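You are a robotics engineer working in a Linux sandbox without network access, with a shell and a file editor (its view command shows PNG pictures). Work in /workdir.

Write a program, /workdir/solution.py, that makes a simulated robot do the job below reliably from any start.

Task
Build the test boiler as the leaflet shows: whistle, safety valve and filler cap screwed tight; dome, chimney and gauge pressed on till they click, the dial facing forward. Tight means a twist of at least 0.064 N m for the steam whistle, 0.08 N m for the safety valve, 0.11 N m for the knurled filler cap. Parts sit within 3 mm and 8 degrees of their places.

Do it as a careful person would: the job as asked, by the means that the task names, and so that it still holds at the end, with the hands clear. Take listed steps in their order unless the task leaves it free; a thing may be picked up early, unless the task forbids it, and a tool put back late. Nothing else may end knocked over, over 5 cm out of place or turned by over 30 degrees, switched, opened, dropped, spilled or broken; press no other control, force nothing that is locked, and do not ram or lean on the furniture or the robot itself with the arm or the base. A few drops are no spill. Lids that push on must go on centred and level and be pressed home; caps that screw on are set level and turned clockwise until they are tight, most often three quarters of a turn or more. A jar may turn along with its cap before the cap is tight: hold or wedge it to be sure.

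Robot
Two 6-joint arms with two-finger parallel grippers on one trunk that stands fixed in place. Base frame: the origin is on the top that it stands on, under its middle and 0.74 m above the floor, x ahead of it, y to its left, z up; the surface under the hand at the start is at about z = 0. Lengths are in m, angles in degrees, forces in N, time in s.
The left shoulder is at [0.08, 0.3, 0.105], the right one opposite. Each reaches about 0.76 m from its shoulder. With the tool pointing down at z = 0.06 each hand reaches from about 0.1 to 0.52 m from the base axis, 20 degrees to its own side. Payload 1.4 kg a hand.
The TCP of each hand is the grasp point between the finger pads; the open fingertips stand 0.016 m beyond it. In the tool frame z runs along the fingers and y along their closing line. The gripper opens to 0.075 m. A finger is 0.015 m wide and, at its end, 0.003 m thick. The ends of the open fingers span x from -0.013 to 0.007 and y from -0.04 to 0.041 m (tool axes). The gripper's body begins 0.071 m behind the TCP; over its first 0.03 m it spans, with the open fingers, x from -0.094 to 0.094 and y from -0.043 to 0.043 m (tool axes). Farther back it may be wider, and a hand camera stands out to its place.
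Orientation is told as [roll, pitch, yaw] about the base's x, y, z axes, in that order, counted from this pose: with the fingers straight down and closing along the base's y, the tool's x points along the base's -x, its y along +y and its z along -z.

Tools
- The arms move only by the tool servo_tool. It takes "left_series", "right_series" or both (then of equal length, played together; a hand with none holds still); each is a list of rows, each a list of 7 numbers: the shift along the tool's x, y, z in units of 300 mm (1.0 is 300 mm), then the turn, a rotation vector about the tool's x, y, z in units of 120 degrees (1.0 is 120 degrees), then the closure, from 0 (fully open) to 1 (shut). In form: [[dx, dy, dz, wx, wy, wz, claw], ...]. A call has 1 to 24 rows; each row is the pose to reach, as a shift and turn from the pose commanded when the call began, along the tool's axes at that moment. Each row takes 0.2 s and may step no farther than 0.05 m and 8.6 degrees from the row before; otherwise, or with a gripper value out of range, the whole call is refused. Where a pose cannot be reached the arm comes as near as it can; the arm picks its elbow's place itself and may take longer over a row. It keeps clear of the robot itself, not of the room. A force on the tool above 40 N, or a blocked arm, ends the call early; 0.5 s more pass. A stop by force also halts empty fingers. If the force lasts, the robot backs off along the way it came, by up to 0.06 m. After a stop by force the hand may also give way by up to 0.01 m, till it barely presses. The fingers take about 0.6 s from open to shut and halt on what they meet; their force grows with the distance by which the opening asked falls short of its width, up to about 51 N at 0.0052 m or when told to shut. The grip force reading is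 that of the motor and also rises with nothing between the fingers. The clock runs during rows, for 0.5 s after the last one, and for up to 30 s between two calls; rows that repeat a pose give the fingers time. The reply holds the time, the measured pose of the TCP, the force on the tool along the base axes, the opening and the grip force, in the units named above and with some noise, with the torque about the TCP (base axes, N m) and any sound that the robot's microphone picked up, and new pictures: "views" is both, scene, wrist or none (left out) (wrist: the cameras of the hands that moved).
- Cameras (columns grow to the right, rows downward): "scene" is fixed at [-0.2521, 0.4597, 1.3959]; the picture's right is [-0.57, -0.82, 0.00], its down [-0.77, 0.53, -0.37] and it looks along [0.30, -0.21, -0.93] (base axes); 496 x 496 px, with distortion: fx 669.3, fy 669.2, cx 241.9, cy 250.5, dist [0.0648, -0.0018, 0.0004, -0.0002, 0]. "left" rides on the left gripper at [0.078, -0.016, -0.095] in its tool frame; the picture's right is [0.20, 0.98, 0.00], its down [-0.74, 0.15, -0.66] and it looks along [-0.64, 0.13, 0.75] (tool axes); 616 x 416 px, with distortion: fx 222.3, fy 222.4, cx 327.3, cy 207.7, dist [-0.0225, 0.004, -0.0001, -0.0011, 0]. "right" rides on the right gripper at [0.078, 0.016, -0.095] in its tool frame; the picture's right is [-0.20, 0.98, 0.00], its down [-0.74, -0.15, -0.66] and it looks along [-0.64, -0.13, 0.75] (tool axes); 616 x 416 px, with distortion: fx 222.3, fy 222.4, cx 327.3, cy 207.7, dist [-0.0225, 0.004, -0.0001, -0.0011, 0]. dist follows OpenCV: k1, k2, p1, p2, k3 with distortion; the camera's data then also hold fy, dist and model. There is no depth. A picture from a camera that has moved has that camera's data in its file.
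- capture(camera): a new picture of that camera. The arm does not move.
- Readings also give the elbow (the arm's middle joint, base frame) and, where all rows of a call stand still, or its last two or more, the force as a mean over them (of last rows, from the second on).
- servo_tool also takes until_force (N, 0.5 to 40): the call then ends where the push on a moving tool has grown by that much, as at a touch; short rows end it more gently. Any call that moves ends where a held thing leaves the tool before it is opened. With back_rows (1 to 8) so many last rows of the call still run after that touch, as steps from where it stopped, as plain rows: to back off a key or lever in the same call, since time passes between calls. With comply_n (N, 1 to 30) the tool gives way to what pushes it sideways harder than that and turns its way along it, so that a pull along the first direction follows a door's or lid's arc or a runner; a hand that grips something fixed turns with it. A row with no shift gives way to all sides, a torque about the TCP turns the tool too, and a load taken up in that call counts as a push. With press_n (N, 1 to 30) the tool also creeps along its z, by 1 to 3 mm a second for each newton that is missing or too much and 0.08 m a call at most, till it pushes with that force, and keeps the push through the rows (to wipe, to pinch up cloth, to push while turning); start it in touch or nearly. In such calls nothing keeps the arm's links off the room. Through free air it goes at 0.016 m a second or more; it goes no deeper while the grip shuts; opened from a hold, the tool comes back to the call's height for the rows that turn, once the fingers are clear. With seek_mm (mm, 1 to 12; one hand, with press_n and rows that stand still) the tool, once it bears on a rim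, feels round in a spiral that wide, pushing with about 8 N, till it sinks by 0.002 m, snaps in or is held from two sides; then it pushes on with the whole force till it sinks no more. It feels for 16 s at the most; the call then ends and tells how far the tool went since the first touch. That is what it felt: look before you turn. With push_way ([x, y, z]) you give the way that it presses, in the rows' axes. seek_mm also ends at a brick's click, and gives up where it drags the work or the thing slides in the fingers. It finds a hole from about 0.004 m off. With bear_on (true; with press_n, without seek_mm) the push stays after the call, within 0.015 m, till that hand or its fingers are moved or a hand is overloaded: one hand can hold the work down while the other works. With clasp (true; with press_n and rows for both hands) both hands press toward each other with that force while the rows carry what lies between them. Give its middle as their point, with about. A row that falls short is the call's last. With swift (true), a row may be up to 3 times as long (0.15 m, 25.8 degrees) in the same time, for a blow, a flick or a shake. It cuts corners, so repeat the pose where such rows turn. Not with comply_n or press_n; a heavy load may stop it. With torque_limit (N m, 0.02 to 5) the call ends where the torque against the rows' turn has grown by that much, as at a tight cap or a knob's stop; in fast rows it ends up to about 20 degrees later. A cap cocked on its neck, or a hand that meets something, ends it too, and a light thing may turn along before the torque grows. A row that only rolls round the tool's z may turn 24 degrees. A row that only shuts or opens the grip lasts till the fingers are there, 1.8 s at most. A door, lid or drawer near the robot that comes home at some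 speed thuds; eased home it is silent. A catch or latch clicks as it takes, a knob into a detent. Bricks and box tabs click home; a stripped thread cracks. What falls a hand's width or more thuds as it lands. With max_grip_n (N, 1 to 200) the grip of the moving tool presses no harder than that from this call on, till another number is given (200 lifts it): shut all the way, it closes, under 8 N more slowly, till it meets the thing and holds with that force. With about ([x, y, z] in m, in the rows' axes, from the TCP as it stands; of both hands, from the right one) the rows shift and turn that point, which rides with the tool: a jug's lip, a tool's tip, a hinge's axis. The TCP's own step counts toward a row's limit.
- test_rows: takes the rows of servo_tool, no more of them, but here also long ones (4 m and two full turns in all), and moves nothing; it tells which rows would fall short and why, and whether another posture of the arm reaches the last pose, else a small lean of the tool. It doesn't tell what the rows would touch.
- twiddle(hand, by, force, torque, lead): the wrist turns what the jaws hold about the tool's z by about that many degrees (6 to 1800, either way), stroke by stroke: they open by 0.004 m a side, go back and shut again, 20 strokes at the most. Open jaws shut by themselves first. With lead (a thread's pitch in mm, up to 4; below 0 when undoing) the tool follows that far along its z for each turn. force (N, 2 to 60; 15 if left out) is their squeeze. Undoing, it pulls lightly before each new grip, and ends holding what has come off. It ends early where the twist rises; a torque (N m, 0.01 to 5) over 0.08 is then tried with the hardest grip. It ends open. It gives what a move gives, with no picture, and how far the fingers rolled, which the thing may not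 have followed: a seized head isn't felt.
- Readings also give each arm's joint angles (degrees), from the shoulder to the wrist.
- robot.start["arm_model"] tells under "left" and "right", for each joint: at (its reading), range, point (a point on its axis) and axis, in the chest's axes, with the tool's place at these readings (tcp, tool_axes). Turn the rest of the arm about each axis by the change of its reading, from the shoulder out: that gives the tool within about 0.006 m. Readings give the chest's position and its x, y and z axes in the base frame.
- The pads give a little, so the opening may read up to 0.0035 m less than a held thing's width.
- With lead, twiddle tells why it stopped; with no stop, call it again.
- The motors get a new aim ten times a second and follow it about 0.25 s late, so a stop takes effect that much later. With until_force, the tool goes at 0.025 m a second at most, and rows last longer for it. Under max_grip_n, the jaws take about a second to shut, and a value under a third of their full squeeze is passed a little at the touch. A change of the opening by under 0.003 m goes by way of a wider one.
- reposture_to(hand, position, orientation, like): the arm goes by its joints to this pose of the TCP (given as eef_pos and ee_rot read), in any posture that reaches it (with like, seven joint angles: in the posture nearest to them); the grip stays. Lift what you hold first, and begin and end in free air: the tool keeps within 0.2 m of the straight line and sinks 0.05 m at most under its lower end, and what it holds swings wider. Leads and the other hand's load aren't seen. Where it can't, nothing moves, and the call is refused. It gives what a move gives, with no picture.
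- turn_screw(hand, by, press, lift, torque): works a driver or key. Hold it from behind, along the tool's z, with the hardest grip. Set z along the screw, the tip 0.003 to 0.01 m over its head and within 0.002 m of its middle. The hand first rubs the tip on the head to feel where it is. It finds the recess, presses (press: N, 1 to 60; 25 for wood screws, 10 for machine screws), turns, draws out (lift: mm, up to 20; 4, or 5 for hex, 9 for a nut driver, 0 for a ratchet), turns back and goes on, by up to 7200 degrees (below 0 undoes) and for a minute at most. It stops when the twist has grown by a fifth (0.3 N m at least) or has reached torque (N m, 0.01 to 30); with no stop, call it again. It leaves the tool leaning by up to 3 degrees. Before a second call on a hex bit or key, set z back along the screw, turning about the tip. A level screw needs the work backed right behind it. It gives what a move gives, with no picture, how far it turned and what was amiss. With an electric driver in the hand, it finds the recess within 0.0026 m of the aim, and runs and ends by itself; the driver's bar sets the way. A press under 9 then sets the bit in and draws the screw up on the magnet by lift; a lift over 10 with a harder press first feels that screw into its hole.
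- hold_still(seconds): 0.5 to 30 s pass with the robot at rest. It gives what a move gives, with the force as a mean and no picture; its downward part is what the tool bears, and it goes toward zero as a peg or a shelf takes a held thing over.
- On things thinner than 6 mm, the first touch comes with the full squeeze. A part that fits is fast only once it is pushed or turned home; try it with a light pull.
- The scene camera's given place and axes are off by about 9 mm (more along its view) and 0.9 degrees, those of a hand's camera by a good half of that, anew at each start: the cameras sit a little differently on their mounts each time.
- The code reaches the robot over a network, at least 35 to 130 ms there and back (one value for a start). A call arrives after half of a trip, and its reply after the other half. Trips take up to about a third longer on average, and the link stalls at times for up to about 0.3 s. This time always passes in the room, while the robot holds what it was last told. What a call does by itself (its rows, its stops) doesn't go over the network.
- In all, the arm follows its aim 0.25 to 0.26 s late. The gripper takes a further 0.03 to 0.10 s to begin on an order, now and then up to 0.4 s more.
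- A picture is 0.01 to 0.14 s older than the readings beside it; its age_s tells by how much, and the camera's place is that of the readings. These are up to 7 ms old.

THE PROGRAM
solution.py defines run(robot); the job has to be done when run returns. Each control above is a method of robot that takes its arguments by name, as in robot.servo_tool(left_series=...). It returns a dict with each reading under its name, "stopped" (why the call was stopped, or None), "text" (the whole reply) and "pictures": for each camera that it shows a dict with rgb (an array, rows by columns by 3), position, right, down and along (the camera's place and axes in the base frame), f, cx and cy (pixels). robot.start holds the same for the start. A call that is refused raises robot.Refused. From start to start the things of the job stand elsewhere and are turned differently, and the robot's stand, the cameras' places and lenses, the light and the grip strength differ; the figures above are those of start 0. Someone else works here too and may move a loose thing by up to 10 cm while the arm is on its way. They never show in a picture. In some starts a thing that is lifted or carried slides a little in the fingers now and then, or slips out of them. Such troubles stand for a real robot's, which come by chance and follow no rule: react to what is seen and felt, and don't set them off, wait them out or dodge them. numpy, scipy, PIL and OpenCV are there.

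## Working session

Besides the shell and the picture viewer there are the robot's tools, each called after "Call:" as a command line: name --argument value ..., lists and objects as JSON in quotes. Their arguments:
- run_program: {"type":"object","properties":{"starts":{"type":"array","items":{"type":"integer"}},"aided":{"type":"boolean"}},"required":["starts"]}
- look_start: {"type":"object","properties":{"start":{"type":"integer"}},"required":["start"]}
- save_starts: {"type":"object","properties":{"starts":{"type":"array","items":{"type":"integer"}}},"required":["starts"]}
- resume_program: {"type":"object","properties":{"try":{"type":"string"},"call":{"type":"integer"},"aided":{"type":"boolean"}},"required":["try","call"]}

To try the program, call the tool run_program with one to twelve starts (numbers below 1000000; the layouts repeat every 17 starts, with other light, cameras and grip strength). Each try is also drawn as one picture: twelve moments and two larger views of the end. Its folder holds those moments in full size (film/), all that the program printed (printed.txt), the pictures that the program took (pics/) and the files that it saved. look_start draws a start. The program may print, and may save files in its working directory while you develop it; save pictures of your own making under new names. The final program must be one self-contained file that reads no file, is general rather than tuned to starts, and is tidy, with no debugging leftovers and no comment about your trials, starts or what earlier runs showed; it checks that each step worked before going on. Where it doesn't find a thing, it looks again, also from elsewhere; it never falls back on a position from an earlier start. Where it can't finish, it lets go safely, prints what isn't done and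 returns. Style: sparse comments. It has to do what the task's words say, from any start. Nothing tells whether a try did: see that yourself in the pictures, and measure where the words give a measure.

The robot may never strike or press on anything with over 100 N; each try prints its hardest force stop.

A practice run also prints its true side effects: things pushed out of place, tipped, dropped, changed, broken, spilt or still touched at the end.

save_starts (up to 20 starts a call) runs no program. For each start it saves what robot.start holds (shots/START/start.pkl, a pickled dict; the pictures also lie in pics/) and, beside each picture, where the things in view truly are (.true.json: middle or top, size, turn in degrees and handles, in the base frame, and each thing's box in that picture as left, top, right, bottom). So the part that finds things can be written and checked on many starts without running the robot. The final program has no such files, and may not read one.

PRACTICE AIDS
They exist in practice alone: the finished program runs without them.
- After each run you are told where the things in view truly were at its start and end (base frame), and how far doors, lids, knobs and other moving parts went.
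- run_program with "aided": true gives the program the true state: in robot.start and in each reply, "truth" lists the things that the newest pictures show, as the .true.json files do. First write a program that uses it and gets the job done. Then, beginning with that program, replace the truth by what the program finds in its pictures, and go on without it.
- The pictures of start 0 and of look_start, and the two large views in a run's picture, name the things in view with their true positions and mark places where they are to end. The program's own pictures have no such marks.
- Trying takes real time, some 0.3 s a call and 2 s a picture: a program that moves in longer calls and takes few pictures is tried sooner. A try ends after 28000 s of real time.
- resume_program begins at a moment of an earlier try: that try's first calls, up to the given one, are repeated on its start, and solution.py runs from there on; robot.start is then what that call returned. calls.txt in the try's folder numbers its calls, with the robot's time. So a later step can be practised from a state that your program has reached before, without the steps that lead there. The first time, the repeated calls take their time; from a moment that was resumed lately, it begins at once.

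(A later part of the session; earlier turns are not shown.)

```bash
cd /workdir; cat src/a_shapes.py src/b_vision.py
```

```text
"""Builds the test boiler: burner, barrel, three screwed and three pressed fittings.

Known shapes are fitted to the edges in the hand cameras' pictures. One Kalman filter holds the places of all
things together with the errors of the arms, and the joints' friction is fed forward for fine moves.
"""
import copy
import heapq
import re
from collections import namedtuple
from contextlib import contextmanager, suppress
from functools import lru_cache
from itertools import combinations_with_replacement, product

import cv2
import numpy as np
from scipy.spatial.transform import Rotation

MM = 1e-3
DEG = np.pi / 180
ANY = np.inf
EYE = np.eye(4)
DOWN = np.diag([-1., 1., -1., 1.])


class Hopeless(Exception):
    """The job cannot be finished."""


class Trouble(Exception):
    """A step has gone wrong and may be tried again."""


class Stopped(Trouble):
    pass


class Slipped(Trouble):
    pass


# ---------------------------------------------------------------- poses

def pose(R, p=(0, 0, 0)):
    T = np.eye(4)
    T[:3, :3], T[:3, 3] = R, p
    return T


def twist(v):
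    return pose(cv2.Rodrigues(np.array(v[3:], float))[0], v[:3])


def untwist(T):
    return np.r_[T[:3, 3], Rotation.from_matrix(T[:3, :3]).as_rotvec()]


def shift(x=0., y=0., z=0.):
    return pose(np.eye(3), (x, y, z))


def turn(x=0., y=0., z=0.):
    return twist([0, 0, 0, x, y, z])


def inv(T):
    return pose(T[:3, :3].T, -T[:3, :3].T @ T[:3, 3])


def apply(T, X):
    return np.asarray(X) @ T[:3, :3].T + T[:3, 3]


def between(A, B):
    return untwist(inv(A) @ B)


def adjoint(T):
    R = T[:3, :3]
    return np.block([[R, np.cross(T[:3, 3], R.T).T], [np.zeros((3, 3)), R]])


def heading(T):
    return np.arctan2(-T[0, 1], T[1, 1])


def wrap(angle, period=2 * np.pi):
    return (angle + period / 2) % period - period / 2


def norm(v):
    return np.linalg.norm(v, axis=-1)


def unit(v):
    return v / np.maximum(norm(v), 1e-12)[..., None]


def spread(shifts, turns):
    """Six standard deviations from millimetres and degrees."""
    return np.r_[np.broadcast_to(shifts, 3) * MM, np.broadcast_to(turns, 3) * DEG]


# ---------------------------------------------------------------- shapes, in millimetres

def box(stuff, xs, ys, zs):
    ring = np.array([[xs[i], ys[j]] for i, j in ((0, 0), (1, 0), (1, 1), (0, 1))], float)
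    return (stuff, *(np.c_[ring, [z] * 4] for z in zs))


def cone(stuff, radii, ends, at=(0, 0), axis=2, sides=24):
    a = np.arange(sides) * 2 * np.pi / sides
    ring = np.c_[np.cos(a), np.sin(a)] * (1 + 3.3 / sides ** 2 if sides > 6 else 1)
    rings = (np.c_[ring * r + at, [h] * sides] for r, h in zip(np.broadcast_to(radii, 2), ends))
    return (stuff, *(np.roll(r, axis + 1, 1) for r in rings))


def nut(flats, height):
    return cone('brass', flats / np.sqrt(3), (0, height), sides=6)


class Shape:
    """A union of convex prisms, with points sampled along their edges."""

    def __init__(self, solids, counts=None):
        parts, self.counts = [], []
        for k, (_, a, b) in enumerate(solids):
            n, a, b = len(a), a * MM, b * MM
            a1, b1, i = np.roll(a, -1, 0), np.roll(b, -1, 0), np.arange(n)
            normals = unit(np.vstack([np.cross(b1 - a, b - a1), np.cross(a, a1).sum(0), np.cross(b, b1).sum(0)]))
            on = np.vstack([(a + a1 + b + b1) / 4, a.mean(0), b.mean(0)])
            normals *= np.sign(((on - on[-2:].mean(0)) * normals).sum(1))[:, None]
            start, run = np.vstack([a, b, a]), np.vstack([a1 - a, b1 - b, b - a])
            count = counts[k] if counts else np.maximum(1, np.round(norm(run) / MM)).astype(int)
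            self.counts.append(count)
            e = np.repeat(np.arange(3 * n), count)
            step = run[e] / count[e, None]
            place = np.arange(len(e)) - (np.cumsum(count) - count)[e] + .5
            faces = np.c_[np.r_[i, i, i], np.r_[[n] * n, [n + 1] * n, (i - 1) % n]]
            parts.append((normals, (normals * on).sum(1), start[e] + step * place[:, None], step, normals[faces[e]]))
        self.normals, self.offsets, self.points, self.steps, self.flanks = map(np.concatenate, zip(*parts))
        self.pieces, sizes = [p[2] for p in parts], [len(p[0]) for p in parts]
        self.first = np.cumsum(sizes) - sizes
        self.stuff = np.repeat([STUFFS.index(s[0]) for s in solids], sizes)
        self.sharp = (self.flanks[:, 0] * self.flanks[:, 1]).sum(1) < .85
        self.bounds = np.array([self.points.min(0) - MM, self.points.max(0) + MM])

    def cast(self, eye, rays):
        """Depth and face at which each ray enters the shape; depth 9 for a miss."""
        depth, face = np.full(len(rays), 9.), np.zeros(len(rays), int)
        slabs = (self.bounds - eye)[:, None] / (rays + 1e-12)
        near = slabs.min(0).max(1) < slabs.max(0).min(1)
        if near.any():
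            slope = (rays[near] @ self.normals.T + 1e-12).astype(np.float32)
            t = (self.offsets - self.normals @ eye).astype(np.float32) / slope
            entries = np.where(slope < 0, t, np.float32(-9))
            enter = np.maximum.reduceat(entries, self.first, 1)
            leave = np.minimum.reduceat(np.where(slope > 0, t, np.float32(9)), self.first, 1)
            enter[(enter > leave) | (enter < 0)] = 9
            depth[near] = least = enter.min(1)
            face[near] = (entries == least[:, None]).argmax(1)
        return depth, face

    def distance(self, points):
        """Lower bound of the distance of each point from the shape."""
        return np.maximum.reduceat(points @ self.normals.T - self.offsets, self.first, 1).min(1)


# Brightness, redness and yellowness of each material.
LOOKS = dict(black=(.75, 0, 0), wood=(1.15, .45, .1), table=(1.65, .17, .22), tray=(1.75, .02, .05),
             copper=(1.3, .55, .3), brass=(1.45, .2, .55), steel=(1.5, .02, .03), red=(1.2, 1., .05),
             white=(1.9, .02, .04), finger=(.9, .03, .03))
STUFFS = list(LOOKS)
COLOURS = np.array(list(LOOKS.values()))

WORKS_X, POST_AT, PLATE_Z, CRADLE_Z = -10., (119., -30.15), 12., 36.
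AXIS_Z, BUSH_Z, COLLAR_Z = 36., 67., 52.
# Place along the barrel, radius and length of the stud, and radius of its bush.
STUDS = dict(chimney=(-86, 8., 9, 13.9), whistle=(-44, 2.8, 8, 8.85), dome=(0, 10.5, 9, 14.55), valve=(44, 3.75, 8, 8.85),
             cap=(86, 4.75, 8, 8.85))


def coarse(stuff, a, b):
    """The same solid with eight sides at most, grown to hold it."""
    if len(a) < 16:
        return stuff, a, b
    return (stuff, *(ring.mean(0) + 1.07 * (ring[::len(ring) // 8] - ring.mean(0)) for ring in (a, b)))


def skin(solids, pitch):
    """Points spread over the sides of the solids, in metres."""
    points = []
    for _, a, b in solids:
        for t in np.linspace(0, 1, int(norm(b - a).max() / pitch) + 2):
            ring = a + t * (b - a)
            for p, q in zip(ring, np.roll(ring, -1, 0)):
                points += list(np.linspace(p, q, int(norm(q - p) / pitch) + 1, endpoint=False))
    return np.array(points) * MM


def firebox_solids():
    solids = [box('wood', (-135, 135), (-51.7, 51.7), (0, PLATE_Z))]
    for s in (-1, 1):
        for xs, ys, zs in (((52.6, 89.4), (-26, 26), (PLATE_Z, CRADLE_Z)), ((86.5, 89.4), (-26, 26), (CRADLE_Z, 42.5)),
                           ((52.6, 89.4), (23, 26), (CRADLE_Z, 42.5)), ((52.6, 89.4), (-26, -23), (CRADLE_Z, 42.5)),
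                           ((-52.6, 52.6), (16, 26), (PLATE_Z, 16.3)), ((27.7, 30.8), (-16, 16), (PLATE_Z, 16.3))):
            solids.append(box('black', WORKS_X + s * np.array(xs), s * np.array(ys), zs))
    return solids + [cone('brass', 8.8, (PLATE_Z, 15.6), POST_AT), cone('copper', 3, (15.6, 48), POST_AT, sides=16),
                     cone('brass', 7.8, (48, 51.8), POST_AT), cone('brass', 3.45, (51.8, 58.3), POST_AT),
                     cone('brass', (3.45, 2.4), (58.3, 60), POST_AT)]


def barrel_solids():
    shell = [('copper', 27.85, (-62.1, 102)), ('copper', (27.85, 25), (102, 105)), ('black', 27.6, (-104, -66.1))]
    shell += [('brass', 28.2, (x - 2, x + 2)) for x in (-64.1, -22, 22, 66)]
    solids = [cone(*ring, at=(0, AXIS_Z), axis=0, sides=40) for ring in shell]
    solids.append(box('black', (-85.2, 85.2), (-21.3, 21.3), (0, 17)))
    for name, (x, radius, length, bush) in STUDS.items():
        stud, bevel = ('copper', 1.5) if radius > 6 else ('brass', .7)
        top = BUSH_Z + length
        solids += [cone('black' if name == 'chimney' else 'brass', bush, (57, BUSH_Z), (x, 0)),
                   cone(stud, radius, (BUSH_Z, top - 2.6), (x, 0)), cone(stud, (radius, radius - bevel), (top - 2.6, top), (x, 0))]
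    return solids


def finger_solids(gap):
    sections = ((16, 5.4, -5.7, 0, 3), (-10.9, 6.2, -28.5, .6, 7), (-53.9, 6.3, -67.3, 3.5, 24.5))
    solids = []
    for s in (-1, 1):
        rings = [box('', (back, front), (s * (gap / 2 + inner), s * (gap / 2 + outer)), (z,))[1]
                 for z, front, back, inner, outer in sections]
        solids += [('finger', a, b) for a, b in zip(rings, rings[1:])]
    return solids


SOLIDS = dict(
    leaflet=[('white', *(np.array([[x, -96, 0], [x, 96, 0], [x, 38, 265]], float) for x in (-210, 210)))],
    firebox=firebox_solids(),
    barrel=barrel_solids(),
    burner=[box('brass', (-27, 27), (-15, 15), (0, 15.3)), box('white', (-25.5, 25.5), (-13.3, 13.3), (15.3, 16)),
            *(cone('black', .7, (16, 16.02), (5 * i, 5 * j - 7.5), sides=8) for i in range(-4, 5) for j in range(4))],
    whistle=[nut(13.8, 10), cone('brass', 2.9, (10, 14.4), sides=12), cone('steel', 6, (14.4, 35.3)),
             cone('steel', (6, 2.95), (35.3, 38.6))],
    valve=[nut(15.7, 9.5), cone('brass', 6.9, (9.5, 15.4)), cone('black', 4.5, (15.4, 27), sides=12),
           cone('red', 6.9, (27, 31.3))],
    cap=[nut(18.4, 9.3), cone('brass', 10.65, (9.3, 18.5))],
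    dome=[cone('brass', 14.75, (0, 15.7)), cone('brass', (14.75, 14.3), (15.7, 18.9)), cone('brass', (14.3, 6.95), (18.9, 27.8))],
    chimney=[cone('black', 13.95, (0, .5)), cone('black', (13.95, 10.75), (.5, 2.7)), cone('black', 10.75, (2.7, 63.4)),
             cone('copper', (11, 14), (63.4, 71.8)), cone('black', 8, (71.8, 71.82))],
    gauge=[nut(15.7, 10.3), cone('brass', 2.7, (10.3, 15), sides=12), cone('brass', 15.6, (-5.8, 5.7), (29.1, 0), axis=1),
           cone('white', 15, (-6, -5.8), (29.1, 0), axis=1)])
SHAPES = {name: Shape(solids) for name, solids in SOLIDS.items()}
HULLS = {name: Shape([coarse(*s) for s in solids if norm(s[2] - s[1]).max() > .5]) for name, solids in SOLIDS.items()}



@lru_cache(None)
def rolled(name, roll):
    """The shape of a thing that lies rolled by this angle about its x, and the thing's pose in that shape's frame."""
    points = apply(turn(x=roll * DEG), SHAPES[name].points)
    T = shift(*(points.min(0) + points.max(0))[:2] / -2, -points[:, 2].min()) @ turn(x=roll * DEG)
    return Shape([(stuff, *(apply(T, ring * MM) / MM for ring in rings)) for stuff, *rings in SOLIDS[name]]), T


# ---------------------------------------------------------------- pictures

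class Picture:
    def __init__(self, shot, last_row=9999):
        self.rgb = shot['rgb']
        self.size = np.array(self.rgb.shape[1::-1])
        self.focal = np.array([shot['f'], shot.get('fy', shot['f'])])
        self.centre = np.array([shot['cx'], shot['cy']])
        self.lens = np.array(shot.get('dist', np.zeros(5)), float)
        axes = np.array([shot['right'], shot['down'], shot['along']]).T
        self.given = pose(Rotation.from_matrix(axes).as_matrix(), shot['position'])
        r, g, b = np.moveaxis(self.rgb.astype(np.float32) / 255, 2, 0)
        self.look = np.dstack([2 * np.sqrt(.3 * r + .59 * g + .11 * b + .02),
                               2 * (r - g) / (r + g + .15), 1.2 * (g - b) / (g + b + .15)])
        self.hidden, self.slopes = np.zeros(self.rgb.shape[:2], bool), {}
        self.hidden[last_row:] = True

    def project(self, X):
        x, y = np.moveaxis(np.clip(X[..., :2] / np.maximum(X[..., 2:], 1e-3), -2.5, 2.5), -1, 0)
        k1, k2, p1, p2, k3 = self.lens
        r2 = x * x + y * y
        g = 1 + r2 * (k1 + r2 * (k2 + r2 * k3))
        return np.stack([x * g + 2 * p1 * x * y + p2 * (r2 + 2 * x * x),
                         y * g + 2 * p2 * x * y + p1 * (r2 + 2 * y * y)], -1) * self.focal + self.centre

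    def rays(self, pixels):
        u = cv2.undistortPoints((np.reshape(pixels, (-1, 1, 2)) - self.centre) / self.focal, np.eye(3), self.lens)
        return unit(np.c_[u[:, 0], np.ones(len(u))])

    def shows(self, pixels):
        u = np.clip(pixels.round().astype(int), 0, self.size - 1)
        return ((u > 2) & (u < self.size - 3)).all(-1) & ~self.hidden[u[..., 1], u[..., 0]]

    def sample(self, pixels):
        return cv2.remap(self.look, pixels.astype(np.float32), None, cv2.INTER_LINEAR, borderMode=cv2.BORDER_REPLICATE)

    def gradients(self, blur):
        """Blurred unit gradients of the three channels, and their direction regardless of sign."""
        if blur not in self.slopes:
            smooth = cv2.GaussianBlur(self.look, (0, 0), .8)
            gx, gy = (cv2.Sobel(smooth, cv2.CV_32F, dx, 1 - dx) / 8 for dx in (1, 0))
            size = np.sqrt((gx ** 2 + gy ** 2).sum(2, keepdims=True) + .04 ** 2)
            gx, gy = gx / size, gy / size
            g = np.dstack([gx, gy, (gx ** 2 - gy ** 2).sum(2), 2 * (gx * gy).sum(2)])
            g[self.hidden] = 0
            g = cv2.GaussianBlur(g, (0, 0), blur) * np.float32(np.hypot(1, blur / 1.5))
            g[[0, -1]] = g[:, [0, -1]] = 0
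            self.slopes[blur] = g
        return self.slopes[blur]

    def slopes_at(self, pixels, blur):
        u = np.clip(pixels + .5, 0, self.size - 1).astype(int)
        return self.gradients(blur)[u[..., 1], u[..., 0]]

    def without(self, items):
        """A copy in which these shapes, at their poses in the camera's frame, are blanked out."""
        rest, mask = copy.copy(self), np.zeros(self.hidden.shape, np.uint8)
        for shape, T in items:
            for X in (apply(T, points) for points in shape.pieces):
                if (X[:, 2] > .015).any():
                    cv2.fillConvexPoly(mask, cv2.convexHull(self.project(X[X[:, 2] > .015]).astype(np.int32)), 1)
        rest.hidden, rest.slopes = self.hidden | (cv2.dilate(mask, np.ones((7, 7))) > 0), {}
        return rest

    def hide_grey(self, shape, T):
        """Blanks out what hangs in from the top without colour, within a shape that roughly holds it."""
        grey = abs(cv2.GaussianBlur(self.look, (0, 0), 1.2)[..., 1:]).sum(2) < .25
        grey = cv2.morphologyEx(grey.astype(np.uint8), cv2.MORPH_CLOSE, np.ones((5, 21)))
        hanging = np.logical_and.accumulate((grey > 0) & self.without([(shape, T)]).hidden)
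        self.hidden |= cv2.dilate(hanging.astype(np.uint8), np.ones((7, 7))) > 0


def wanted_slopes(across, change):
    """What Picture.gradients holds at edges with these directions and changes of colour."""
    x, y = across[..., :1], across[..., 1:]
    return np.concatenate([.6 * change * x, .6 * change * y, .4 * (x * x - y * y), .8 * x * y], -1, dtype=np.float32)


class Outline:
    """The edges that a shape at T (in the camera's frame) shows, with other shapes around it."""

    def __init__(self, picture, shape, T, others=(), ground='table'):
        self.picture, self.T = picture, T
        facing = ((inv(T)[:3, 3] - shape.points)[:, None] * shape.flanks).sum(2) > 0
        i = np.flatnonzero((facing[:, 0] ^ facing[:, 1]) | (facing[:, 0] & shape.sharp))
        X = apply(T, shape.points[i])
        pixels = picture.project(X)
        along = picture.project(apply(T, shape.points[i] + shape.steps[i])) - pixels
        keep = (X[:, 2] > .015) & picture.shows(pixels) & (i * .618034 % 1 < norm(along) / 1.5)
        i, X, pixels, across = i[keep], X[keep], pixels[keep], unit(along[keep, ::-1] * [1, -1])
        n = len(i)
        depth, stuff, normal = np.full(3 * n, 9.), np.full(3 * n, STUFFS.index(ground)), np.zeros((3 * n, 3))
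        if n:
            rays = np.vstack([unit(X), picture.rays(pixels - .6 * across), picture.rays(pixels + .6 * across)])
            for other, at in [(shape, T), *others]:
                d, face = other.cast(inv(at)[:3, 3], rays @ at[:3, :3])
                near = d < depth
                depth[near], stuff[near] = d[near], other.stuff[face[near]]
                normal[near] = other.normals[face[near]] @ at[:3, :3].T
        depth, stuff, normal = depth.reshape(3, n), stuff.reshape(3, n), normal.reshape(3, n, 3)
        keep = (stuff[1] != stuff[2]) | ((normal[1] * normal[2]).sum(1) < .85) | (abs(depth[1] - depth[2]) > .008)
        keep &= depth[0] > norm(X) - .4 * MM
        self.index, self.pixels, self.across = i[keep], pixels[keep], across[keep]
        self.points = shape.points[self.index]
        change = COLOURS[stuff[2, keep]] - COLOURS[stuff[1, keep]]
        self.change, self.contrast = unit(change), np.clip(norm(change) / .5, .2, 1)

    def __len__(self):
        return len(self.index)

    def flow(self):
        """Pixel motion of each edge point for the six motions of the shape."""
        moved = [self.picture.project(apply(self.T @ twist(e * 1e-5), self.points)) for e in np.eye(6)]
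        return (np.stack(moved, 2) - self.pixels[..., None]) / 1e-5

    def peaks(self, reach):
        """Offsets and weights of the picture's strongest edges across each edge point."""
        s = np.arange(-reach - .5, reach + .51, .5)
        line = self.pixels[:, None] + s[:, None] * self.across[:, None]
        aside = self.across[:, None, ::-1] * [.8, -.8]
        look = sum(self.picture.sample(line + k * aside) for k in (-1, 0, 1)) / 3
        slope = look[:, 2:] - look[:, :-2]
        size = norm(slope)
        agrees = np.clip(.35 + (slope * self.change[:, None]).sum(2) / (size + 1e-6), .03, 1)
        agrees = np.where(self.change.any(1)[:, None], agrees, .7)
        a, b, c = size[:, :-2], size[:, 1:-1], size[:, 2:]
        weight = ((b >= a) & (b > c)) * agrees[:, 1:-1] * b ** 2 / (b ** 2 + .09 ** 2)
        offset = s[2:-2] + .5 * np.clip((a - c) / (2 * (a - 2 * b + c) - 1e-9), -.5, .5)
        best = np.argsort(-weight, 1)[:, :6]
        return np.take_along_axis(offset, best, 1), np.take_along_axis(weight, best, 1)

    def rate(self, pixels, pick, blur):
        """How well the picked edge points match the picture when moved to each row of pixels."""
        wanted = wanted_slopes(self.across[pick], self.change[pick])
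        return self.picture.slopes_at(pixels, blur).reshape(len(pixels), -1) @ wanted.ravel() / len(pick)

    def some(self, count):
        return np.unique(np.linspace(0, len(self) - 1, count).astype(int))


def pull(offsets, weights, moved, width):
    near = weights * np.exp(-.5 * ((offsets - moved[:, None]) / width) ** 2)
    total = near.sum(1)
    return (near * offsets).sum(1) / (total + 1e-9), np.minimum(total, 1)


class Fit:
    """Moves a shape from `start` onto the picture's edges, under a prior around `expected`."""

    def __init__(self, draw, start, expected, cov, widths):
        self.T, self.score, self.count, self.merit, self.surprise = start, 0., 0, -9., 0.
        prior = np.linalg.inv(cov)
        for width in widths:
            edges = draw(self.T)
            if len(edges) < 12:
                self.score = 0.
                return
            offsets, weights = edges.peaks(int(2 * width + 2))
            J = np.einsum('nij,ni->nj', edges.flow(), edges.across)
            away, x = between(expected, self.T), np.zeros(6)
            for k in range(6):
                target, hit = pull(offsets, weights, J @ x, width * (1 - .06 * k))
                trust = hit / (hit + .15) * .15 / min(width, 1.5) ** 2
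                self.info = J.T @ (J * trust[:, None])
                x = np.linalg.solve(self.info + prior, J.T @ (trust * target) - prior @ away)
            self.T, self.score, self.count = self.T @ twist(x), np.average(hit, weights=edges.contrast), len(edges)
        self.surprise = np.sqrt((away + x) @ prior @ (away + x))
        self.merit = self.score - .004 * self.surprise ** 2


def track(draw, expected, cov):
    """Searches the likely poses along the directions that show most, then refines the best of them."""
    edges = draw(expected)
    if len(edges) < 12:
        return Fit(draw, expected, expected, cov, [1])
    pick, root = edges.some(120), np.linalg.cholesky(cov)
    flow = edges.flow()[pick] @ root
    power, ways = np.linalg.eigh(np.einsum('nij,nik->jk', flow, flow) / len(pick))
    reach = 3 * np.sqrt(np.maximum(power, 0))
    if reach[-1] < 2.5:
        return Fit(draw, expected, expected, cov, (1.2, .8))
    pitch = 1.5
    while np.prod(2 * np.round(reach / pitch) + 1) > 20000:
        pitch *= 1.2
    axes = [np.linspace(-3, 3, 2 * n + 1) if n else [0.] for n in np.round(reach / pitch).astype(int)]
    z = np.stack(np.meshgrid(*axes, indexing='ij'), -1).reshape(-1, 6) @ ways.T
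    z = z[norm(z) < 4.2]
    blur, moves = max(1., round(pitch * .6)), flow.reshape(-1, 6).T
    rates = np.concatenate([edges.rate(edges.pixels[pick] + (part @ moves).reshape(len(part), -1, 2), pick, blur)
                            for part in np.array_split(z, len(z) // 2000 + 1)]) - .003 * norm(z) ** 2
    widths = [w for w in (5, 3.2, 2) if w < 1.2 * pitch] + [1.4, 1., .8]
    fits, top = [], rates.max()
    while len(fits) < 3 and rates.max() >= top - .2 * abs(top):
        best = z[rates.argmax()]
        fits.append(Fit(draw, expected @ twist(root @ best), expected, cov, widths))
        rates[norm((z - best) @ ways * reach / 3) < 2 * pitch] = -9
    return max(fits, key=lambda fit: fit.merit)


def tint(picture, shape, T, others):
    """The share of a shape's visible surface that has the right colour in the picture."""
    rim = picture.project(apply(T, shape.points[::5]))
    pixels = np.stack(np.meshgrid(*np.linspace(rim.min(0), rim.max(0), 24).T), -1).reshape(-1, 2)
    rays = picture.rays(pixels)
    depth, face = shape.cast(inv(T)[:3, 3], rays @ T[:3, :3])
    seen = (depth < 9) & picture.shows(pixels)
    for other, at in others:
        seen &= other.cast(inv(at)[:3, 3], rays @ at[:3, :3])[0] > depth
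    miss = (picture.sample(pixels[None])[0] - COLOURS[shape.stuff[face]]) / [1, .2, .2]
    return np.exp(-.5 * norm(miss) ** 2) @ seen / max(seen.sum(), 1)


# ---------------------------------------------------------------- searching whole pictures

PLAIN = Picture(dict(rgb=np.zeros((700, 700, 3)), f=222, cx=350, cy=350, position=(0, 0, 0),
                     right=(1, 0, 0), down=(0, 1, 0), along=(0, 0, 1)))
ASPECT = 18 * DEG
FLOORS = dict(table=0., tray=4 * MM)


@lru_cache(None)
def aspect(shape, ground, azimuth, slant):
    """Points, directions and changes of colour along the edges that a shape shows from one side."""
    distance = .2 + .3 * norm(np.ptp(shape.bounds, axis=0))
    eye = shift(*shape.bounds.mean(0)) @ turn(z=azimuth * ASPECT) @ turn(y=slant * ASPECT) @ shift(z=distance) @ DOWN
    edges = Outline(PLAIN, shape, inv(eye), ground=ground)
    weight = np.cumsum(edges.contrast)
    pick = np.searchsorted(weight, (np.arange(120) + .5) * weight[-1] / 120)
    return edges.points[pick] - shape.bounds.mean(0), shape.steps[edges.index[pick]], edges.change[pick]


def rate_places(picture, camera, thing, places, blur, skip):
    """How well the picture shows the thing standing at each place: x, y and z of its middle, and its yaw."""
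    rates, back, away = np.zeros(len(places)), inv(camera), camera[:3, 3] - places[:, :3]
    azimuths = np.round((np.arctan2(away[:, 1], away[:, 0]) - places[:, 3]) % (2 * np.pi) / ASPECT).astype(int)
    keys = 100 * azimuths + np.round(np.arccos(unit(away)[:, 2]) / ASPECT).astype(int)
    for key in np.unique(keys):
        points, steps, change = (a[::skip] for a in aspect(thing.shape, thing.ground, key // 100, key % 100))
        for i in np.array_split(np.flatnonzero(keys == key), (keys == key).sum() // 2000 + 1):
            R = (back[:3, :3] @ Rotation.from_rotvec(places[i, 3:] * [0, 0, 1]).as_matrix()).transpose(0, 2, 1)
            X, run = points @ R + apply(back, places[i, :3])[:, None], steps @ R
            across = unit((run[..., :2] * X[..., 2:] - X[..., :2] * run[..., 2:])[..., ::-1] * [1e6, -1e6])
            rates[i] = np.einsum('nkc,nkc->n', picture.slopes_at(picture.project(X), blur), wanted_slopes(across, change))
    return rates * skip / 120


def places_shown(picture, camera, thing):
    """Places for an upright thing all over the picture, a few pixels apart, and the blur that bridges them."""
    size = np.ptp(thing.shape.bounds, axis=0)
    pitch = int(min(2.3 + norm(size) / .035, 11))
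    pixels = np.mgrid[:picture.size[0]:pitch, :picture.size[1]:pitch].reshape(2, -1).T
    rays = picture.rays(pixels) @ camera[:3, :3].T
    ranges = (FLOORS[thing.ground] + size[2] / 2 - camera[2, 3]) / np.minimum(rays[:, 2], -.01)
    busy = cv2.blur(norm(picture.gradients(1)[..., :6]), (6 * pitch, 6 * pitch))[pixels[:, 1], pixels[:, 0]]
    keep = (ranges < .42 + .6 * norm(size)) & (busy > .1)
    middles, facing = (camera[:3, 3] + rays * ranges[:, None])[keep], np.arctan2(rays[keep, 1], rays[keep, 0])
    turns = np.linspace(0, thing.period, int(thing.period * size[:2].max() / (4 * MM * pitch)) + 1, endpoint=False)
    return np.c_[np.repeat(middles, len(turns), 0), (facing[:, None] + turns).ravel()], round(pitch * .6)


def scan(shots, thing, places, blur):
    """The best few of the places, as rates and poses, going by all of these pictures and their cameras."""
    for skip, keep in ((4, 1500), (1, 100)):
        rates = sum(rate_places(picture, camera, thing, places, blur, skip) for picture, camera in shots)
        best = np.argsort(-rates)[:keep]
        places, rates = places[best], rates[best]
    found = []
    for place, rate in zip(places, rates):
        T = shift(*place[:3]) @ turn(z=place[3]) @ shift(*-thing.shape.bounds.mean(0))
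        if len(found) < 3 and not any(alike(thing, T, other) for _, other in found):
            found.append((rate, T))
    return found


def alike(thing, A, B):
    """Whether two poses of a thing differ little, except perhaps by half a turn."""
    near = norm((A - B)[:2, 3]) < 10 * MM + .1 * np.ptp(thing.shape.bounds[:, 0])
    return near and (not thing.period or abs(wrap(heading(A) - heading(B), np.pi)) < .5)
```

```bash
cd /workdir; cat src/c_world.py
```

```text
# ---------------------------------------------------------------- what is known

# After how many degrees a thing looks the same again; the others are round.
PERIODS = dict(leaflet=360, firebox=360, barrel=360, burner=180, gauge=360)
# The share of a thing's edges that a picture may match by chance.
CHANCE = dict(firebox=.33, gauge=.33)
# About which rolls a thing may come to rest after a fall.
ROLLS = dict(burner=(0, 30, 60, 90, 120, 150, 180), barrel=(0, 40, -40, 80, -80), whistle=(0, 70, 90, 110),
             valve=(0, 70, 90, 110, 180), cap=(0, 30, 90, 150, 180), dome=(0, 30, 90, 120, 180), chimney=(0, 75, 90, 105),
             gauge=(0, 70, 90, 110, -70, -90, -110))


def doubts(doubt, frame=EYE):
    """Covariance of a thing's pose from deviations along the axes of a frame that rides on it."""
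    G = adjoint(frame) * doubt
    return G @ G.T


class Swell:
    """How much too large a thing's model is, which makes the thing seem farther off."""

    def __init__(self, world):
        self.value, self.slot = 0., world.enter(self, [.007])

    def nudge(self, error):
        self.value += error[0]


class Thing:
    """A rigid thing whose pose is held relative to a parent: an arm, another thing, or the room."""

    def __init__(self, world, name, T, doubt, parent=None, ground='table'):
        self.world, self.name, self.shape, self.hull = world, name, SHAPES.get(name), HULLS.get(name)
        self.local, self.parent, self.ground = T, parent, ground
        self.slot, self.swell = world.enter(self, doubt), Swell(world)
        self.jolt, self.steady, self.lost, self.period = None, False, False, PERIODS.get(name, 0) * DEG

    @property
    def pose(self):
        return self.parent.pose @ self.local if self.parent else self.local

    @property
    def middle(self):
        return apply(self.pose, self.shape.bounds.mean(0))

    @property
    def fallen(self):
        return self.parent is None and self.local[2, 2] < np.cos(7 * DEG)

    def jacobian(self):
        A = adjoint(inv(self.local)) @ self.parent.jacobian() if self.parent else np.zeros((6, len(self.world.cov)))
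        A[:, self.slot] += np.eye(6)
        return A

    def nudge(self, error):
        self.local = self.local @ twist(error)

    def spin(self, yaw):
        """Turns the thing's own frame about its z, with its doubts."""
        F = np.eye(len(self.world.cov))
        F[self.slot, self.slot] = adjoint(turn(z=-yaw))
        self.local, self.world.cov = self.local @ turn(z=yaw), F @ self.world.cov @ F.T

    def loosen(self, doubt, frame=EYE):
        self.world.cov[self.slot, self.slot] += doubts(doubt, frame)

    def loosen_depth(self, camera):
        """Doubts how far the thing is from the camera, but not how it looks there."""
        g = np.zeros(len(self.world.cov))
        g[self.slot][:3] = self.shape.bounds.mean(0) - (inv(self.pose) @ camera.pose)[:3, 3]
        g[self.swell.slot] = -1
        self.world.cov += np.outer(g, g) * .03 ** 2

    def forget(self, T, doubt, parent=None):
        self.local, self.parent = T, parent
        self.world.cov[self.slot] = self.world.cov[:, self.slot] = 0
        self.loosen(doubt)

    def attach(self, parent):
        self.local, A = self.world.relation(parent, self)
        F = np.eye(len(self.world.cov))
        F[self.slot] = A
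        self.world.cov, self.parent = F @ self.world.cov @ F.T, parent


class Lie:
    """A way in which a thing is sought: standing upright, or fallen and about at a given roll."""

    def __init__(self, thing, roll=None):
        self.ground, self.fallen = thing.ground, roll is not None
        self.shape, self.T = rolled(thing.name, roll) if self.fallen else (thing.shape, EYE)
        self.period = 2 * np.pi if self.fallen and roll % 180 else thing.period
        self.pivot = inv(self.T) @ shift(*self.shape.bounds.mean(0)) if self.fallen else EYE


class World:
    def __init__(self):
        self.cov, self.members, self.things = np.zeros((0, 0)), [], {}

    def enter(self, member, doubt):
        n = len(self.cov)
        self.cov = np.pad(self.cov, (0, len(doubt)))
        self.cov[n:, n:] = np.diag(np.square(doubt))
        self.members.append(member)
        return slice(n, len(self.cov))

    @staticmethod
    def relation(frame, thing):
        """Pose of a thing in another's frame (None: the room), and how it depends on the filter's errors."""
        if frame is None:
            return thing.pose, thing.jacobian()
        T = inv(frame.pose) @ thing.pose
        return T, thing.jacobian() - adjoint(inv(T)) @ frame.jacobian()

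    def sighting(self, camera, thing):
        """Like relation, for the pose at which the thing's model would look as the thing does."""
        T, A = self.relation(camera, thing)
        ray = thing.shape.bounds.mean(0) - inv(T)[:3, 3]
        A[:3, thing.swell.slot] += ray[:, None]
        return T @ shift(*ray * thing.swell.value), A

    def snapshot(self):
        return self.cov.copy(), [(member, dict(vars(member))) for member in self.members]

    def restore(self, snapshot):
        self.cov = snapshot[0].copy()
        for member, values in snapshot[1]:
            vars(member).update(values)

    def nudge(self, error):
        for member in self.members:
            member.nudge(error[member.slot])

    def measure(self, A, residual, noise):
        gain = self.cov @ A.T @ np.linalg.inv(A @ self.cov @ A.T + np.diag(np.square(noise)))
        self.nudge(gain @ residual)
        self.shrink(gain @ A @ self.cov)

    def shrink(self, amount):
        self.cov = self.cov - (amount + amount.T) / 2

    def assume(self, frame, thing, T, noise, point=EYE):
        """Takes in that a point of the thing lies at T in the frame; infinite noise leaves that freedom alone."""
        now, A = self.relation(frame, thing)
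        known = np.isfinite(noise)
        self.measure((adjoint(inv(point)) @ A)[known], between(now @ point, T)[known], noise[known])

    def match(self, view, thing, jolt=None):
        """Fits a thing in a view; with a jolt, as if it had that much more doubt."""
        (T, A), others = self.sighting(view.camera, thing), view.scenery(thing)
        middle = shift(*thing.shape.bounds.mean(0))
        ray = unit(inv(T @ middle)[:3, 3]) * .5 * MM * (1 + .04 / norm(np.ptp(thing.shape.bounds, axis=0)))
        floor = adjoint(middle) @ np.c_[np.diag(spread(.12, .08)), np.r_[ray, 0, 0, 0]]
        cov = A @ self.cov @ A.T + floor @ floor.T + (0 if jolt is None else jolt)
        fit = track(lambda at: Outline(view.picture, thing.shape, at, others, thing.ground), T, cov)
        chance = CHANCE.get(thing.name, .21)
        enough = chance + .03 if jolt is not None else .2 if thing.name == 'firebox' else chance - .04
        fit.cov, fit.jolt, fit.good = cov, jolt, fit.score > enough and fit.surprise < 6
        fit.shown = min(fit.count / (50 + 1500 * np.ptp(thing.shape.bounds[:, 0])), 1) * (fit.count > 20)
        fit.evidence = (fit.merit - chance) * fit.shown
        return fit

    def accept(self, camera, thing, fit):
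        if fit.jolt is not None:
            self.cov[thing.slot, thing.slot] += fit.jolt
        T, A = self.sighting(camera, thing)
        link = self.cov @ A.T
        gain = link @ np.linalg.inv(fit.cov)
        goal = T @ twist(A @ gain @ between(T, fit.T))
        self.nudge(gain @ between(T, fit.T))
        self.nudge(gain @ between(self.sighting(camera, thing)[0], goal))
        self.shrink(link @ fit.info @ np.linalg.inv(np.eye(6) + fit.cov @ fit.info) @ link.T)

    def spot(self, view, thing):
        """Takes in where a view shows a thing: near its known place, or else after the jolt that it may have had."""
        fit = self.match(view, thing)
        fit.jolted = False
        if thing.jolt is not None:
            wide = self.match(view, thing, thing.jolt)
            fit.gain = wide.merit - fit.merit  #DBG
            if wide.good and (wide.merit > fit.merit + .09 or not fit.good):
                wide.gain = fit.gain  #DBG
                fit, wide.jolted = wide, True
        if fit.good and (fit.jolted or not thing.steady):
            self.accept(view.camera, thing, fit)
        return fit

    def follow_up(self, thing, lie, lead, seen, views, rise):
        """Takes the thing to be where one view suggests, and sums up how well all views bear that out."""
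        evidence, tilt = 0., 10 if lie.fallen else .1
        for view in [lead] + [view for view in views if view is not lead]:
            with view.recalled():
                if view is lead:
                    thing.forget(view.camera.pose @ seen, np.zeros(6))
                    thing.loosen(spread((200, 200, rise), (tilt, tilt, 90 if lie.period else 3)), lie.pivot)
                    self.assume(view.camera, thing, seen @ lie.pivot, spread((4, 4, ANY), (ANY, ANY, 6)), lie.pivot)
                fit = self.match(view, thing)
                evidence += fit.evidence
                TRACE.append('%d/%d' % (100 * fit.merit, fit.count) if fit.count else '-')  #DBG
                if thing.lost:
                    evidence += fit.shown * (.5 * (tint(view.picture, thing.shape, fit.T, view.scenery(thing)) - .6) - .04 * lie.fallen)
                    TRACE.append('c%d' % (100 * tint(view.picture, thing.shape, fit.T, view.scenery(thing))))  #DBG
                if fit.good and fit.evidence > 0:
                    self.accept(view.camera, thing, fit)
                elif view is lead:
                    return -1.
        return -1. if thing.lost and self.overlap(thing) > 6 * MM else evidence

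    def overlap(self, thing):
        points = apply(thing.pose, thing.hull.points[::3])
        return -min(other.hull.distance(apply(inv(other.pose), points)).min() for other in self.things.values()
                    if other is not thing and not other.lost)

    def leads(self, thing, lies, views, allowed):
        """Where the views suggest that a thing is: rate, lie, view, and pose in its camera's frame and in the room."""
        shots, leads = [], []
        for view in views:
            with view.recalled():
                shots.append((view.picture.without(view.scenery(thing)), view.camera.pose))
        if thing.name == 'leaflet':
            places = np.mgrid[.3:.7:.012, -.6:.6:.02, .133:.134, -130 * DEG:-50 * DEG:3.5 * DEG].reshape(4, -1).T
            for rate, T in scan(shots, thing, places, 7):
                place = np.array([[*apply(T, thing.shape.bounds.mean(0)), heading(T)]])
                k = np.argmax([rate_places(*shot, thing, place, 7, 1) for shot in shots])
                leads.append((rate, lies[0], views[k], inv(shots[k][1]) @ T, T))
            return leads
        for (view, (picture, camera)), lie in product(zip(views, shots), lies):
            places, blur = places_shown(picture, camera, lie)
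            leads += [(rate, lie, view, inv(camera) @ T, T) for rate, T in scan([(picture, camera)], lie, places[allowed(places)], blur)]
        return sorted(leads, key=lambda lead: -lead[0])

    def find(self, thing, views, allowed, rise=.3, least=.12):
        """Searches the views for a thing at an allowed place; its floor is sure to `rise` mm. If lost, it may have fallen."""
        before, best, tried = self.snapshot(), None, []
        thing.forget(shift(9), np.zeros(6))
        lies = [Lie(thing, roll) for roll in (None, *ROLLS.get(thing.name, ()) * thing.lost)]
        leads = self.leads(thing, lies, views, allowed)
        for rate, lie, view, seen, T in leads:
            if len(tried) > 2 + len(lies) * 1.5 or best and rate < .7 * leads[0][0]:
                break
            if any(way is lie and alike(lie, T, other) for way, other in tried):
                continue
            tried.append((lie, T))
            flips = lie.period > np.pi and thing.name != 'leaflet' and allowed(np.array([[*T[:3, 3], heading(T) + np.pi]]))[0]
            for yaw in (0, np.pi) if flips else (0,):
                TRACE.clear()  #DBG
                self.restore(before)
                evidence = self.follow_up(thing, lie, view, seen @ turn(z=yaw) @ lie.T, views, rise)
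                dbg(None, 'lead', thing.name, '%.2f' % rate, whereabouts(thing, lie), 'ev %.2f' % evidence, *TRACE)  #DBG
                if evidence > least:
                    best, least = self.snapshot(), evidence
        self.restore(best or before)
        if best:
            self.things[thing.name], thing.lost = thing, False
        return bool(best)

    def recheck(self, view, thing):
        """Takes in a view of a loose thing, searching all around if it matches poorly. Tells whether it has been moved."""
        fit = self.match(view, thing)
        if fit.shown > .6 and fit.merit < .5:
            if self.find(thing, [view], around(thing, .14), 2, max(fit.evidence, 0) + .13):
                return True
        if fit.good and fit.evidence > .05:
            self.accept(view.camera, thing, fit)
        return False


def on_table(places):
    return (norm(places[:, :2]) < .85) & (places[:, 0] > .03)


def around(thing, radius):
    """Allows places near a thing's own; the long things do not turn end for end."""
    T, swing = thing.pose, (60 if thing.name in ('firebox', 'barrel') else 180) * DEG
    return lambda places: on_table(places) & (norm(places[:, :2] - T[:2, 3]) < radius) & (abs(wrap(places[:, 3] - heading(T))) <= swing)


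class View:
    """A picture, with its camera and with the arm as it stood then."""

    def __init__(self, camera, picture, extras=()):
        self.camera, self.picture, self.extras, self.arm = camera, picture, list(extras), camera.parent
        self.joints = self.arm and (self.arm.q, self.arm.slack)

    def scenery(self, but):
        """All other shapes, with their poses in the camera's frame."""
        back = inv(self.camera.pose)
        return [(t.shape, back @ t.pose) for t in self.camera.world.things.values() if t is not but] + self.extras

    @contextmanager
    def recalled(self):
        now = self.arm and self.arm.imagine(*self.joints)
        yield
        if self.arm:
            self.arm.imagine(*now)
```

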